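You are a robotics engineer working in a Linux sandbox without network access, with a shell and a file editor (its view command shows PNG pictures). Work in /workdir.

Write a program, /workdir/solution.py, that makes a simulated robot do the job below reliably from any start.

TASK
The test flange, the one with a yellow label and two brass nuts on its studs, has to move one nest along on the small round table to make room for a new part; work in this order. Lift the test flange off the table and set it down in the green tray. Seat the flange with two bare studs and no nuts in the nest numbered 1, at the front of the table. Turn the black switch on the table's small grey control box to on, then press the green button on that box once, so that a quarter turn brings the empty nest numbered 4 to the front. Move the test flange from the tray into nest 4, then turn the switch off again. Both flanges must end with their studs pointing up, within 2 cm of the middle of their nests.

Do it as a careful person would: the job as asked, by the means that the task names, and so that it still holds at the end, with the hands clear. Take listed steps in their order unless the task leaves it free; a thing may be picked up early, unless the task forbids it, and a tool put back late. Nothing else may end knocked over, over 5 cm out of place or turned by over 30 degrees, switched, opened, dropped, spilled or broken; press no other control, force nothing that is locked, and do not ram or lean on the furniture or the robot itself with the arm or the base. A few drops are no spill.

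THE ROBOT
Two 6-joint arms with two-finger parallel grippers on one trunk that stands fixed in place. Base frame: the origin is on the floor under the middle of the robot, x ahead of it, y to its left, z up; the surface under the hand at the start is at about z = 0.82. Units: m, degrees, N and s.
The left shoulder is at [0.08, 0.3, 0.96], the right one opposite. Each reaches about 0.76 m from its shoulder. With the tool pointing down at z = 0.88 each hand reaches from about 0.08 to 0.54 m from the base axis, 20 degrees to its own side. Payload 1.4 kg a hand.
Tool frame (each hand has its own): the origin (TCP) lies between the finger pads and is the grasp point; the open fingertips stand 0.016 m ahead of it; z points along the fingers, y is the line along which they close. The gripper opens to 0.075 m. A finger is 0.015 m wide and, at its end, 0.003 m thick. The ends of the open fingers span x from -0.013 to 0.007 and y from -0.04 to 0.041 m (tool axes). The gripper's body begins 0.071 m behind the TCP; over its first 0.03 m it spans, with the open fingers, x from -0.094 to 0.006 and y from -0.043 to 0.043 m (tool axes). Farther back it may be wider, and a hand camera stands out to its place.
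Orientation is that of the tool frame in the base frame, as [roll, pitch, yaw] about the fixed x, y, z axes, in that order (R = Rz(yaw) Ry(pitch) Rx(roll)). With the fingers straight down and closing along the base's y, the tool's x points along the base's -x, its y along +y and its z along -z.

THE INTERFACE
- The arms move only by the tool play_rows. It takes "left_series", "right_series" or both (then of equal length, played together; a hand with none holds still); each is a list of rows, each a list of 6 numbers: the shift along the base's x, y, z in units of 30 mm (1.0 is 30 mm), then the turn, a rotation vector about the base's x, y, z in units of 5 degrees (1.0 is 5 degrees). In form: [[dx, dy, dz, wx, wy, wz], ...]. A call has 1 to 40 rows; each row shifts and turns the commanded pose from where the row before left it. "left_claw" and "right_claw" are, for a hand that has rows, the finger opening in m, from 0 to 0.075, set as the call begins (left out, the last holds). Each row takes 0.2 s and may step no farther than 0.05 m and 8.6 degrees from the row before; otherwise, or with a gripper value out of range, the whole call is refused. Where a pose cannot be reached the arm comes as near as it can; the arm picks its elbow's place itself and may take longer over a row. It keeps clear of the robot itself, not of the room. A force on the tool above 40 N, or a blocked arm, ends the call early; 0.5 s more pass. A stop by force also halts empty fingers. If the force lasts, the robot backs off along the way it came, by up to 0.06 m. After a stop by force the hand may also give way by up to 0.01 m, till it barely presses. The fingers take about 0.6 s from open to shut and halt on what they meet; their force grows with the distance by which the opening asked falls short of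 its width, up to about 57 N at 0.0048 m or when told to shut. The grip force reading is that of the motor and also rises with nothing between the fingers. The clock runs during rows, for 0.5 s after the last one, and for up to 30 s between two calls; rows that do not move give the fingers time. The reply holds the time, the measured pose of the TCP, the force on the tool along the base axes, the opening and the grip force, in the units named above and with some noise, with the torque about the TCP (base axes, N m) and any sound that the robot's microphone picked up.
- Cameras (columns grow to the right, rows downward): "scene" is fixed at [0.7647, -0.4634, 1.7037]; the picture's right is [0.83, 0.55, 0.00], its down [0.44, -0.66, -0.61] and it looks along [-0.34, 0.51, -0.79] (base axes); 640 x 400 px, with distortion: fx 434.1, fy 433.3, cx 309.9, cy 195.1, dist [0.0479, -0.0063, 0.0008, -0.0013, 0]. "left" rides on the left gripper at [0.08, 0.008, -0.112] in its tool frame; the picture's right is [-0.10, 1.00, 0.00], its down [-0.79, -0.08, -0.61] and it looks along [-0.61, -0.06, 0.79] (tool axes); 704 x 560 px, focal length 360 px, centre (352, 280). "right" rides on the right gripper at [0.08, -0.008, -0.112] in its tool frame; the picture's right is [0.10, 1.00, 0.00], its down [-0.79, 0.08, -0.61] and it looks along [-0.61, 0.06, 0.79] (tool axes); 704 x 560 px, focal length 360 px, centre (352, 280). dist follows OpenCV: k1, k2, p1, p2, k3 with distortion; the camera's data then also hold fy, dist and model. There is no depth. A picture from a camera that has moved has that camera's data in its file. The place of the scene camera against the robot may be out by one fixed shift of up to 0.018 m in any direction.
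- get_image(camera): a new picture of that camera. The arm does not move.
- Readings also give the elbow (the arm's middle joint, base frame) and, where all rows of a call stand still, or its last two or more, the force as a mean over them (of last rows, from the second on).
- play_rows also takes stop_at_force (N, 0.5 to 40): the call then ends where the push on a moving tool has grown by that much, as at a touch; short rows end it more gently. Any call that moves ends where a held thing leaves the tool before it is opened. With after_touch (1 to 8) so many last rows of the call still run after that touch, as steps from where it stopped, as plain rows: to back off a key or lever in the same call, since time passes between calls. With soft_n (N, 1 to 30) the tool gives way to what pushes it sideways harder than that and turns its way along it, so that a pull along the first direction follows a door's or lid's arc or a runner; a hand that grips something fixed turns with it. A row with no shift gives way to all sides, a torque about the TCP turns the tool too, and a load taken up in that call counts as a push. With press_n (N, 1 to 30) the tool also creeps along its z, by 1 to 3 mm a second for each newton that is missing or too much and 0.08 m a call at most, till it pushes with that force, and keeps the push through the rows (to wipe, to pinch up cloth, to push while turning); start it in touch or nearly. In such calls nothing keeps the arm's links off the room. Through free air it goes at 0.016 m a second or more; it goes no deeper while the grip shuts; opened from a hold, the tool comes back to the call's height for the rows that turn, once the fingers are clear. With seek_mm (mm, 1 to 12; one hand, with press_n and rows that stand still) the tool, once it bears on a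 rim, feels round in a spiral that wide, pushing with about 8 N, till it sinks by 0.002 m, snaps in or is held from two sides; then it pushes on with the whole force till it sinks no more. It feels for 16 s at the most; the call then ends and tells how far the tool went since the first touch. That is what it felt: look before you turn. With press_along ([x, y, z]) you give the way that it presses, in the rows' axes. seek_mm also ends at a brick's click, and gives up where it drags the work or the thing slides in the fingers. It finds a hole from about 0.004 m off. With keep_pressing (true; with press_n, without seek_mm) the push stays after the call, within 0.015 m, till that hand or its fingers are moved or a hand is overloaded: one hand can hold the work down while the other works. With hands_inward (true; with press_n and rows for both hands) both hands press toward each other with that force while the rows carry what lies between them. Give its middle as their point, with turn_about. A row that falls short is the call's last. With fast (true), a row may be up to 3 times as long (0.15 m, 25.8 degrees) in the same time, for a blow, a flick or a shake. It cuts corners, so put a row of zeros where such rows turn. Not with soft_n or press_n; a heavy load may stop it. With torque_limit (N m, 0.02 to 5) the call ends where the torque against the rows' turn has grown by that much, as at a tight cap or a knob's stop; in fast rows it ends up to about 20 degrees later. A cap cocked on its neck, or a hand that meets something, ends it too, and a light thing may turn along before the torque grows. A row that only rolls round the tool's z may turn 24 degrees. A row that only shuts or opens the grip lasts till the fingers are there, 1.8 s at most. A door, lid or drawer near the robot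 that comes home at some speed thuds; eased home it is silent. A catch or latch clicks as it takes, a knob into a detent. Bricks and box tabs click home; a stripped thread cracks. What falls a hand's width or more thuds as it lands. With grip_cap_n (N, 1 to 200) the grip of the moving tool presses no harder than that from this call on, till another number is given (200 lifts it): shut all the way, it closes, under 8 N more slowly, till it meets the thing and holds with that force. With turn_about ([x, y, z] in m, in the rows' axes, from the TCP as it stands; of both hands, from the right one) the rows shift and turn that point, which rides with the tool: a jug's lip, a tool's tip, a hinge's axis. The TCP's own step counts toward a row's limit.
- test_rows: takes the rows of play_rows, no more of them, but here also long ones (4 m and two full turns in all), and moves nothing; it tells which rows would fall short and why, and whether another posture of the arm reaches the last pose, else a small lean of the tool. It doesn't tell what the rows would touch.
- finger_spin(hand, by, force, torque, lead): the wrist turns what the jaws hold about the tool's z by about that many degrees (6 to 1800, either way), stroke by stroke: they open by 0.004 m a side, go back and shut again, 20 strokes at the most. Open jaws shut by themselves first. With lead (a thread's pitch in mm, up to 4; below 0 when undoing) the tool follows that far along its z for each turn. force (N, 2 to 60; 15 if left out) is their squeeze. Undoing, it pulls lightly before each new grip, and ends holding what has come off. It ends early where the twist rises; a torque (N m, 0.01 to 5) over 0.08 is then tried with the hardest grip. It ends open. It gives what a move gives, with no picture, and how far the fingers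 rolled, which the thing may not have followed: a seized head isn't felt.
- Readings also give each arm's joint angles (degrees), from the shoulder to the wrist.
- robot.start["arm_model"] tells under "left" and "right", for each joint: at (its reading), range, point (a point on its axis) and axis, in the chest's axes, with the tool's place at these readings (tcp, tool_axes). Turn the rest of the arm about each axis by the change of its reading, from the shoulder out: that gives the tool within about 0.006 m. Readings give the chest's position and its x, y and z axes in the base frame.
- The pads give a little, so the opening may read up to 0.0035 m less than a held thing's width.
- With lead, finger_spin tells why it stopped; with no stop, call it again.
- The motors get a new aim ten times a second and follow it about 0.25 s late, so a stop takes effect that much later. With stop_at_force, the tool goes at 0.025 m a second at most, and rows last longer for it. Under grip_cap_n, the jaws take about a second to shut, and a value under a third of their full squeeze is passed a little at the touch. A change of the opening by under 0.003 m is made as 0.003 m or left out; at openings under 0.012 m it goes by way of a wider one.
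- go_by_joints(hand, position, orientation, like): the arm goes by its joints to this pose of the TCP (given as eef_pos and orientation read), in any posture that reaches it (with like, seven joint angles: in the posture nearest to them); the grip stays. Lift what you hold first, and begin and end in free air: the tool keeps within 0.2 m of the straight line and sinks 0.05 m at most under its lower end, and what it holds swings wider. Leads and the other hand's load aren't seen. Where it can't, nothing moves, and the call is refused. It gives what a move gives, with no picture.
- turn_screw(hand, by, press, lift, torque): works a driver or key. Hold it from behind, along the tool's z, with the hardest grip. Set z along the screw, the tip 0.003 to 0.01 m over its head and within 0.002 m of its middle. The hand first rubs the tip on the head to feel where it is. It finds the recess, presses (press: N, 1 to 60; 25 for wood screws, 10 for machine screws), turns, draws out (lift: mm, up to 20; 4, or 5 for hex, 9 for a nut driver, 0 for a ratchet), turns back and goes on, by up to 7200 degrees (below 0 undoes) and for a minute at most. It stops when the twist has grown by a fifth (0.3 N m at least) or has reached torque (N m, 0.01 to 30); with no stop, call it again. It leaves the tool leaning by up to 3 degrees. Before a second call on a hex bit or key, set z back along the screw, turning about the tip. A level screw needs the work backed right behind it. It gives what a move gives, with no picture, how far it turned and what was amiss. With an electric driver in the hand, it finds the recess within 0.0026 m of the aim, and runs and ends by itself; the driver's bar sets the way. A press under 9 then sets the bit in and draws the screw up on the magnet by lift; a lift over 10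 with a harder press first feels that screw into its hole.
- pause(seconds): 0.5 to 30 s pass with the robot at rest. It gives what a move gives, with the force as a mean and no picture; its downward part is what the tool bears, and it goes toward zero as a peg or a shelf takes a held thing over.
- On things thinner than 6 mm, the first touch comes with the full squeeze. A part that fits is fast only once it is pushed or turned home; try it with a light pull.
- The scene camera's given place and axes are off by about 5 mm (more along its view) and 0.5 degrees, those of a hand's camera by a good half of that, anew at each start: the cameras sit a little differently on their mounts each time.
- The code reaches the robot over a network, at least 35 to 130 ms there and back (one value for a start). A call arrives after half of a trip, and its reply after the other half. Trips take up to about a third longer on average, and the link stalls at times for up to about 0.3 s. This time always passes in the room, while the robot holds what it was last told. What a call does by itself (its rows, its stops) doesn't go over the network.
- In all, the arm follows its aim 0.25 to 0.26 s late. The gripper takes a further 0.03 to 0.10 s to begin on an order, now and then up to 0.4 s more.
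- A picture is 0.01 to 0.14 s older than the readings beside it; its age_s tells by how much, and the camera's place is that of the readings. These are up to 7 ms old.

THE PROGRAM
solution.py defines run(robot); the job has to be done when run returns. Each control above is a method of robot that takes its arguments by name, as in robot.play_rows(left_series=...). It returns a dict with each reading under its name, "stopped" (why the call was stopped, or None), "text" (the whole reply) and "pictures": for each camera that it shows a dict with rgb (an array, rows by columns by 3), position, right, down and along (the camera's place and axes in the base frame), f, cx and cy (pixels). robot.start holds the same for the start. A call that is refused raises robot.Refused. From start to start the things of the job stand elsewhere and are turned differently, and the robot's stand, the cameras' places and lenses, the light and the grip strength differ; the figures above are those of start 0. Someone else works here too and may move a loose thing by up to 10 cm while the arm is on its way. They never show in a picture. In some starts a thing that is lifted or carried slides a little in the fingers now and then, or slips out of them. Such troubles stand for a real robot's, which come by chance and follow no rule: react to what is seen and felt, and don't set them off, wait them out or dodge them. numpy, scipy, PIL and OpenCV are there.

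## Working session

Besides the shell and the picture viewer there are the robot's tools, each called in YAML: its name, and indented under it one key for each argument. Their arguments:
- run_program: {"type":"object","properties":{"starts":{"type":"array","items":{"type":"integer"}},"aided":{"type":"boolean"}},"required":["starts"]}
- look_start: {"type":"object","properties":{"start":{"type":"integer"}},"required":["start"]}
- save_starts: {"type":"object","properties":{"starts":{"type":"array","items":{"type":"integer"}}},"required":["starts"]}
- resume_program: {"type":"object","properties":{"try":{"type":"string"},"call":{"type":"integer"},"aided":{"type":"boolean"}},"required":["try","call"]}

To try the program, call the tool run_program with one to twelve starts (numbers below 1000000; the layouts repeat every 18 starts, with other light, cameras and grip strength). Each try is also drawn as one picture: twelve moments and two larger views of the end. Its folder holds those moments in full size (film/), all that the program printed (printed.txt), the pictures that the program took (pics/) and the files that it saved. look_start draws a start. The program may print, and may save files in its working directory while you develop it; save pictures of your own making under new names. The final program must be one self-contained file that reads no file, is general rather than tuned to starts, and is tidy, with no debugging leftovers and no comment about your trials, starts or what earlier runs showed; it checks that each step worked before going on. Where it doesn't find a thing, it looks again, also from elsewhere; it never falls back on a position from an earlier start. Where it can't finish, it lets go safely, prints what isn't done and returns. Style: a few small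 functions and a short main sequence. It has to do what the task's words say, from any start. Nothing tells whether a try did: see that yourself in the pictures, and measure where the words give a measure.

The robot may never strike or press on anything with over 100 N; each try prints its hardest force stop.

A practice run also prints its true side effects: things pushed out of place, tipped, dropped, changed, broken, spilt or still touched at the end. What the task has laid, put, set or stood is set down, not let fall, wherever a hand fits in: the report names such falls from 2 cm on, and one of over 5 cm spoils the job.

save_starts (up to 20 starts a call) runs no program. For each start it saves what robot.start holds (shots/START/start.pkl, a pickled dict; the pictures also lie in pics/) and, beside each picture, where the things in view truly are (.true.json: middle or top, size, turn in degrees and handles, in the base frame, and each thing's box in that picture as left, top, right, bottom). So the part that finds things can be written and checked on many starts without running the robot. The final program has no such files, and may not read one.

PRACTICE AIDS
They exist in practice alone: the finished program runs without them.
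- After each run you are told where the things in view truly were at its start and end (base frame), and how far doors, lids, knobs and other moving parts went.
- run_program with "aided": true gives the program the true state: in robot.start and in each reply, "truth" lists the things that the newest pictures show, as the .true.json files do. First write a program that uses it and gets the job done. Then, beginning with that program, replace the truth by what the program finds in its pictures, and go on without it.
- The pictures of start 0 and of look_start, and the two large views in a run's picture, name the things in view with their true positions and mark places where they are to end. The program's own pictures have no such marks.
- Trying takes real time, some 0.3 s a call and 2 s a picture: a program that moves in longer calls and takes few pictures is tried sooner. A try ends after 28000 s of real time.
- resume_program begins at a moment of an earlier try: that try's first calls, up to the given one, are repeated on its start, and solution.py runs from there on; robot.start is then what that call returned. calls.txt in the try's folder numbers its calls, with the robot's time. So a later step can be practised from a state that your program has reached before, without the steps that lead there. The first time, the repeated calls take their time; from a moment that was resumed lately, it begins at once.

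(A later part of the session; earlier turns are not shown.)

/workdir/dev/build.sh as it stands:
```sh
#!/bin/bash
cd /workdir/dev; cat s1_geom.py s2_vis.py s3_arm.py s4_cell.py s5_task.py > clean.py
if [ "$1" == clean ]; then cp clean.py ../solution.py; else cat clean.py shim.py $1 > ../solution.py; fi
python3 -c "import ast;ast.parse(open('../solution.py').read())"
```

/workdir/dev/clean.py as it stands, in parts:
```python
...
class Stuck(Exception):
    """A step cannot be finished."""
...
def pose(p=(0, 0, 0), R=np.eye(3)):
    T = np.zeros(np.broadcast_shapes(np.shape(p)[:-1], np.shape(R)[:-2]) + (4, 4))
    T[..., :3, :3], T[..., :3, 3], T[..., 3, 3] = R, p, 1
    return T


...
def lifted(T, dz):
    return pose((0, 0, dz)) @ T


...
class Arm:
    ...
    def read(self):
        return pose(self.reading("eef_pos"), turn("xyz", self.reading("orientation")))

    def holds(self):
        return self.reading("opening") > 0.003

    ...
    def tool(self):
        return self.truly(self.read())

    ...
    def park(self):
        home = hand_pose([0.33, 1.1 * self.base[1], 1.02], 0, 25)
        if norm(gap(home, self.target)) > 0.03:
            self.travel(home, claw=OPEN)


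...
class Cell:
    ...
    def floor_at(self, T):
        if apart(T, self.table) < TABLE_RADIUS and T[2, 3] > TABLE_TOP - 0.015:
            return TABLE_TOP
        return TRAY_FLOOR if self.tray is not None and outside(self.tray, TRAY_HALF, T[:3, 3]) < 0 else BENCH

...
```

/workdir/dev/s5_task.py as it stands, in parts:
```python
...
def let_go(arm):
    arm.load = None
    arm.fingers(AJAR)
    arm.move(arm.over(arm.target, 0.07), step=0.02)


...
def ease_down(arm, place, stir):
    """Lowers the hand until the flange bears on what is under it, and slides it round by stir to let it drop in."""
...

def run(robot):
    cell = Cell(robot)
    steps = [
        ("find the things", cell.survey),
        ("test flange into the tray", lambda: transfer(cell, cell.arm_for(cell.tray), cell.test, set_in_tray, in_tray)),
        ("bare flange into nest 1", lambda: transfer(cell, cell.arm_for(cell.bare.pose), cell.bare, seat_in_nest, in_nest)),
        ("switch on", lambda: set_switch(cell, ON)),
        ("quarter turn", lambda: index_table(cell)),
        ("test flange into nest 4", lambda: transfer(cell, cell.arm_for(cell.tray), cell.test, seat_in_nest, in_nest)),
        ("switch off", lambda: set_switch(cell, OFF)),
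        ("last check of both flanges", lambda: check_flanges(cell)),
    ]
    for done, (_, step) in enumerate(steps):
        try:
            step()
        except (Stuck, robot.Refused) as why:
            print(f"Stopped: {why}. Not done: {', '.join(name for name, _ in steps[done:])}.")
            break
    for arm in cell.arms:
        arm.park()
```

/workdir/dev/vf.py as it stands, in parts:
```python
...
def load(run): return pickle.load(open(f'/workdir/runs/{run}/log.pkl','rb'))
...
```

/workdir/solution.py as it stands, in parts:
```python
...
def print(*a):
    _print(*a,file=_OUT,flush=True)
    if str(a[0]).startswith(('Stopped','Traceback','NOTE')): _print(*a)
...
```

View /workdir/runs/017_start80/film.png

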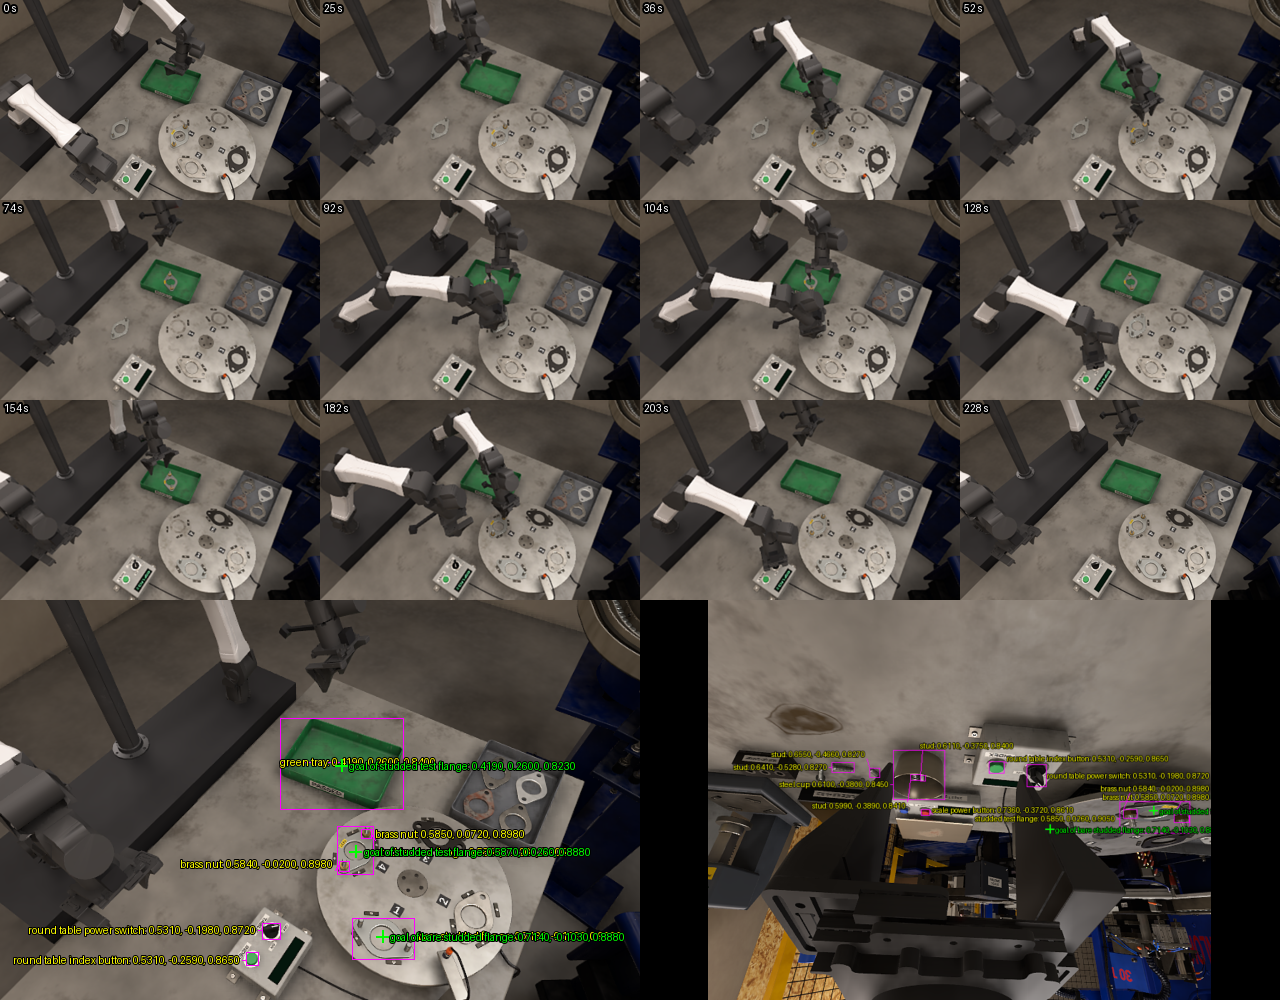

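```bash
cd /workdir/dev; grep -v "errors" ../runs/017_start80/log.txt | cut -c1-150 | grep -n "lift<\|ease_down\|look_for<transfer\|bare@\|test@" | sed -n 8,40p; python3 - <<'E'
def sub(f,a,b):
    s=open(f).read(); assert s.count(a)==1,(f,a,s.count(a)); open(f,'w').write(s.replace(a,b))
sub('s5_task.py','''def run(robot):
''','''def withdraw(cell, arm):
    """Sets down what the hand still carries and takes the hand clear."""
    if arm.load is not None and arm.holds():
        middle = arm.tool() @ pose(arm.load[1])
        ease_down(arm, lifted(arm.target, cell.floor_at(middle) + 0.006 - middle[2, 3]), stir=0.0)
        let_go(arm)
    arm.park()


def run(robot):
''')
sub('s5_task.py','''    for arm in cell.arms:
        arm.park()''','''    for arm in cell.arms:
        withdraw(cell, arm)''')
E
cat > x4.py <<'E'

# ======== give-up experiment ========
_carry=carry
def carry(arm,T):
    ok=_carry(arm,T)
    if ok: raise Stuck("forced for the test")
    return ok
E
./build.sh x4.py; tail -c 1500 clean.py
```

```text
35:#27 picture left look_for<transfer<<module>
37:     test@27 span=15 [605.7  -8.8 892.7] yaw 89.3 tilt 5.0 n=1 moved=[-4.  5.  5.] q=[0.65 0.49 0.48] shown=0.84
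41:     test@30 span=15 [607.1 -10.1 891.1] yaw 88.7 tilt 4.4 n=1 moved=[ 1. -1. -2.] q=[0.71 0.71 0.71] shown=0.97
45:#34 l t=56 move<lift<pick_up to=[600  39 968] h=-22 l=40 err=[-0.5  0.8  0.3] [-0.1  0.2  0.2] op=8.5   
51:#40 l t=65 move<ease_down<set_in_tray to=[388 295 857] h=16 l=35 err=[0.2 0.5 2.2] [ 0.1  0.1 -0. ] op=8.5   
52:#41 l t=66 move<ease_down<set_in_tray to=[388 295 845] h=16 l=35 err=[3.9 0.9 9.9] [ 0.2 -1.2 -0.2] op=8.5   
53:#42 l t=67 move<ease_down<set_in_tray to=[388 295 855] h=16 l=35 err=[3.2 1.  0.5] [ 0.2 -0.9 -0.2] op=8.5   
56:#46 picture left look_for<transfer<<module>
58:     test@46 span=15 [417.3 259.5 823.2] yaw 126.5 tilt 1.1 n=1 moved=[-2.  0.  0.] q=[0.78 0.78 0.78] shown=1.00
62:     bare@50 span=15 [362.6 -91.7 821.3] yaw 89.8 tilt 0.9 n=1 moved=[1. 4. 1.] q=[0.69 0.69 0.69] shown=1.00
67:#55 r t=86 move<lift<pick_up to=[ 362 -138  960] h=28 l=37 err=[ 1.2 -0.8 -6.9] [-0.6  0.4 -0.1] op=8.3   
72:     bare@59 span=18 [587.3  22.1 924.6] yaw 89.8 tilt 2.0 n=1 moved=[ 0.  0. -5.] q=[0.73 0.73 0.73] shown=1.00
76:#63 r t=97 move<ease_down<seat_in_nest to=[583 -26 924] h=27 l=37 err=[3.8 1.9 1.4] [ 0.1 -0.6 -0.2] op=8.3   
77:#64 r t=100 move<ease_down<seat_in_nest to=[583 -26 912] h=27 l=37 err=[ 4.4  2.6 11.3] [ 0.8 -1.5  0.2] op=8.3   
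78:#65 r t=101 move<ease_down<seat_in_nest to=[583 -26 923] h=27 l=37 err=[1.2 0.5 1.1] [ 0.2 -0.6  0.1] op=8.3   
81:#69 picture right look_for<transfer<<module>
83:     bare@69 span=15 [581.7  19.6 888.1] yaw 94.1 tilt 0.1 n=1 moved=[-4. -2.  0.] q=[0.69 0.69 0.68] shown=1.00
112:     bare@95 span=15 [580.9  22.8 887.7] yaw 91.9 tilt 5.4 n=1 moved=[-4.  2. -0.] q=[0.29 0.28 0.28] shown=0.97
118:     test@99 span=15 [414.5 259.4 824.7] yaw 126.7 tilt 1.1 n=1 moved=[-3. -0.  1.] q=[0.78 0.78 0.78] shown=1.00
123:#104 l t=166 move<lift<pick_up to=[388 296 960] h=14 l=33 err=[-3.2 -0.2 -7.2] [-0.1  1.  -0.1] op=8.5   
128:     test@108 span=18 [587.   22.9 925.6] yaw 89.1 tilt 0.6 n=1 moved=[ 3.  0. -2.] q=[0.66 0.66 0.66] shown=1.00
133:#113 l t=179 move<ease_down<seat_in_nest to=[581  68 923] h=-21 l=34 err=[1.1 0.2 2.2] [-0.1 -0.2  0.2] op=8.5   
134:#114 l t=182 move<ease_down<seat_in_nest to=[581  68 911] h=-21 l=34 err=[ 3.2 -2.  13. ] [-0.4 -1.5  0.3] op=8.5   
135:#115 l t=183 move<ease_down<seat_in_nest to=[581  68 924] h=-21 l=34 err=[-1.2  0.1  0.6] [ 0.2 -0.2  0.3] op=8.5   
138:#119 picture left look_for<transfer<<module>
140:     test@119 span=15 [581.1  21.3 888.1] yaw 89.0 tilt 0.7 n=1 moved=[-3.  0.  0.] q=[0.8 0.8 0.8] shown=1.00
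161:     test@137 span=15 [582.3  20.6 888. ] yaw 89.4 tilt 0.1 n=1 moved=[-2. -0.  0.] q=[0.47 0.46] shown=1.00
164:     test@140 span=15 [581.2  20.1 887.1] yaw 88.3 tilt 1.0 n=1 moved=[-3. -1. -1.] q=[0.75 0.75 0.74] shown=1.00
165:     bare@137 span=15 [ 713.4 -111.8  887.5] yaw -176.6 tilt 1.8 n=1 moved=[ 1. -4. -1.] q=[0.54 0.54 0.54] shown=1.00
part(cell.find(flange.name, partial(cell.spot_flange, flange=flange, guess=nest), nest, [scene]), nest) > 0.02:
            raise Stuck(f"the {flange.name} is no longer in its nest")


def withdraw(cell, arm):
    """Sets down what the hand still carries and takes the hand clear."""
    if arm.load is not None and arm.holds():
        middle = arm.tool() @ pose(arm.load[1])
        ease_down(arm, lifted(arm.target, cell.floor_at(middle) + 0.006 - middle[2, 3]), stir=0.0)
        let_go(arm)
    arm.park()


def run(robot):
    cell = Cell(robot)
    steps = [
        ("find the things", cell.survey),
        ("test flange into the tray", lambda: transfer(cell, cell.arm_for(cell.tray), cell.test, set_in_tray, in_tray)),
        ("bare flange into nest 1", lambda: transfer(cell, cell.arm_for(cell.bare.pose), cell.bare, seat_in_nest, in_nest)),
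        ("switch on", lambda: set_switch(cell, ON)),
        ("quarter turn", lambda: index_table(cell)),
        ("test flange into nest 4", lambda: transfer(cell, cell.arm_for(cell.tray), cell.test, seat_in_nest, in_nest)),
        ("switch off", lambda: set_switch(cell, OFF)),
        ("last check of both flanges", lambda: check_flanges(cell)),
    ]
    for done, (_, step) in enumerate(steps):
        try:
            step()
        except (Stuck, robot.Refused) as why:
            print(f"Stopped: {why}. Not done: {', '.join(name for name, _ in steps[done:])}.")
            break
    for arm in cell.arms:
        withdraw(cell, arm)
```

run_program:
  starts: [74]
  aided: true

```text
start 74: the program ran to its end; ended at 49 s after 25 calls; force stops 0; side effects: none; picture: runs/018_start74/film.png
truly, at the start (base frame, m): studded test flange middle [0.663, -0.012, 0.905], turned -90.0 degrees; green tray top [0.426, 0.214, 0.823], turned -141.0 degrees; bare studded flange middle [0.462, -0.095, 0.837], turned -90.0 degrees; round table nest one top [0.637, 0.025, 0.888], turned -90.0 degrees; round table power switch middle [0.581, -0.198, 0.872], turned to 0.0 degrees (shut 0.0, open 90.0); round table index button middle [0.581, -0.259, 0.865], slid to -0.0 (shut 0.0, open 0.004); round table nest four top [0.765, 0.153, 0.888], turned 180.0 degrees; green tray middle [0.426, 0.214, 0.84], turned -141.0 degrees; brass nut middle [0.663, -0.058, 0.898], turned -90.0 degrees; brass nut middle [0.663, 0.034, 0.898], turned -90.0 degrees; stud middle [0.691, -0.528, 0.827], turned -25.0 degrees; rusty flange middle [0.808, 0.328, 0.827], turned -93.0 degrees; steel flange middle [0.765, -0.1, 0.891], turned 0.0 degrees; stud middle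 [0.718, -0.579, 0.827], turned 65.0 degrees; steel flange middle [0.807, 0.45, 0.827], turned -86.0 degrees
truly, at the end (base frame, m): studded test flange middle [0.428, 0.2, 0.841], turned -93.0 degrees; green tray top [0.426, 0.214, 0.823], turned -141.0 degrees; bare studded flange middle [0.462, -0.095, 0.837], turned -90.0 degrees; round table nest one top [0.637, 0.025, 0.888], turned -90.0 degrees; round table power switch middle [0.581, -0.198, 0.872], turned to 0.0 degrees (shut 0.0, open 90.0); round table index button middle [0.581, -0.259, 0.865], slid to -0.0 (shut 0.0, open 0.004); round table nest four top [0.765, 0.153, 0.888], turned -180.0 degrees; brass nut middle [0.43, 0.246, 0.834], turned -93.0 degrees; green tray middle [0.426, 0.214, 0.84], turned -141.0 degrees; brass nut middle [0.426, 0.154, 0.834], turned -93.0 degrees; stud middle [0.649, -0.389, 0.841], turned 88.0 degrees; stud middle [0.661, -0.375, 0.84], turned -87.0 degrees; steel cup middle [0.66, -0.38, 0.845], turned -90.0 degrees; stud middle [0.691, -0.528, 0.827], turned -25.0 degrees
truly, parts that move: round table power switch turns from 0 (shut) to 90 (open) degrees: 0 at the start, 0 to 0 on the way, 0 at the end; round table index button slides from 0 (shut) to 4 (open) mm: -0 at the start, -0 to -0 on the way, -0 at the end; small round table turns from 0 (shut) to 360 (open) degrees: -0 at the start, -0 to -0 on the way, 0 at the end; scale power button slides from 0 (shut) to 4 (open) mm: -0 at the start, -0 to -0 on the way, -0 at the end
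Stopped: forced for the test. Not done: test flange into the tray, bare flange into nest 1, switch on, quarter turn, test flange into nest 4, switch off, last check of both flanges.
```

```bash
cd /workdir/dev; echo >> s5_task.py; ./build.sh clean; mkdir -p old/v14; cp s1_geom.py s2_vis.py s3_arm.py s4_cell.py s5_task.py clean.py old/v14/; python3 - <<'E'
import ast,re,collections
s=open('/workdir/solution.py').read(); t=ast.parse(s)
words=collections.Counter(re.findall(r'[A-Za-z_]\w*',s))
names=set()
for n in ast.walk(t):
    if isinstance(n,(ast.FunctionDef,ast.ClassDef)): names.add(n.name)
    if isinstance(n,ast.Name) and isinstance(n.ctx,ast.Store): names.add(n.id)
    if isinstance(n,ast.alias): names.add(n.asname or n.name)
    if isinstance(n,ast.arg): names.add(n.arg)
print('used once:',[n for n in names if words[n]<2])
print('longest functions:',sorted(((n.end_lineno-n.lineno+1,n.name) for n in ast.walk(t) if isinstance(n,ast.FunctionDef)),reverse=True)[:6])
print(len(s.splitlines()),'lines')
E
grep -n -i "print(\|open(\|truth\|pickle\|debug\|trial\|todo\|start [0-9]\|sleep" /workdir/solution.py; grep -n "#" /workdir/solution.py; grep -n -B3 "^# -----" /workdir/solution.py | grep -c '^[0-9]*-$'; tail -c 120 /workdir/solution.py | cat -A | tail -4; md5sum /workdir/solution.py
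```

```text
used once: ['run']
longest functions: [(21, 'posture'), (20, 'top_model'), (20, 'run'), (20, 'put_right'), (19, 'search'), (18, 'find_table')]
1310 lines
1306:            print(f"Stopped: {why}. Not done: {', '.join(name for name, _ in steps[done:])}.")
26:TIP, PINCH = np.array([0.006, 0, 0.016]), np.array([0.006, 0, 0.009])  # points on the fingers' lower edge
33:# ---------------------------------------------------------------- poses (4 x 4, single or stacked)
104:# ---------------------------------------------------------------- outlines
105:# An edge is a row of point (3), direction (3) and sign (1: darker on its left, -1: lighter, 0: either).
106:# A model gives the edges of a thing that show from an eye point, both in the thing's own frame.
260:# ---------------------------------------------------------------- fitting outlines to pictures
418:# ---------------------------------------------------------------- one arm
420:STIFFNESS = np.array([80, 80, 80, 10, 10, 10])  # N m per rad, from the shoulder to the tool's roll
627:# ---------------------------------------------------------------- the work cell: where things are
864:# ---------------------------------------------------------------- choosing grips and places
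867:    [0.006, 0.024, 0.016], [0.006, 0.026, 0], [0.006, 0.032, -0.015], [0.006, 0.04, -0.03],  # finger, lower edge
868:    [-0.006, 0.023, 0.016], [-0.035, 0.024, -0.014],  # finger, upper edge
869:    [0.006, 0.054, -0.058], [0.006, 0.05, -0.085], [-0.075, 0.05, -0.058], [-0.094, 0.043, -0.085],  # body
870:    [0.03, 0, -0.121], [0.045, 0, -0.121], [0.06, 0, -0.121], [0.072, 0, -0.121],  # camera's stalk
871:    [0.088, 0.02, -0.108], [0.1, 0.02, -0.124], [0.072, 0.02, -0.121]])  # camera
989:# ---------------------------------------------------------------- moving a flange
1186:# ---------------------------------------------------------------- the control box
1272:# ---------------------------------------------------------------- the job
18
            break$
    for arm in cell.arms:$
        withdraw(cell, arm)$
$
7a93f76c961ab4ba545e6a9898d60d3d  /workdir/solution.py
```

```bash
cd /workdir/dev; python3 - <<'E'
s=open('s5_task.py').read().rstrip('\n')+'\n'; open('s5_task.py','w').write(s)
E
./build.sh clean; cp s5_task.py clean.py old/v14/; md5sum /workdir/solution.py
```

```text
dfeedf34e56ce74f90f3f57e9943683e  /workdir/solution.py
```

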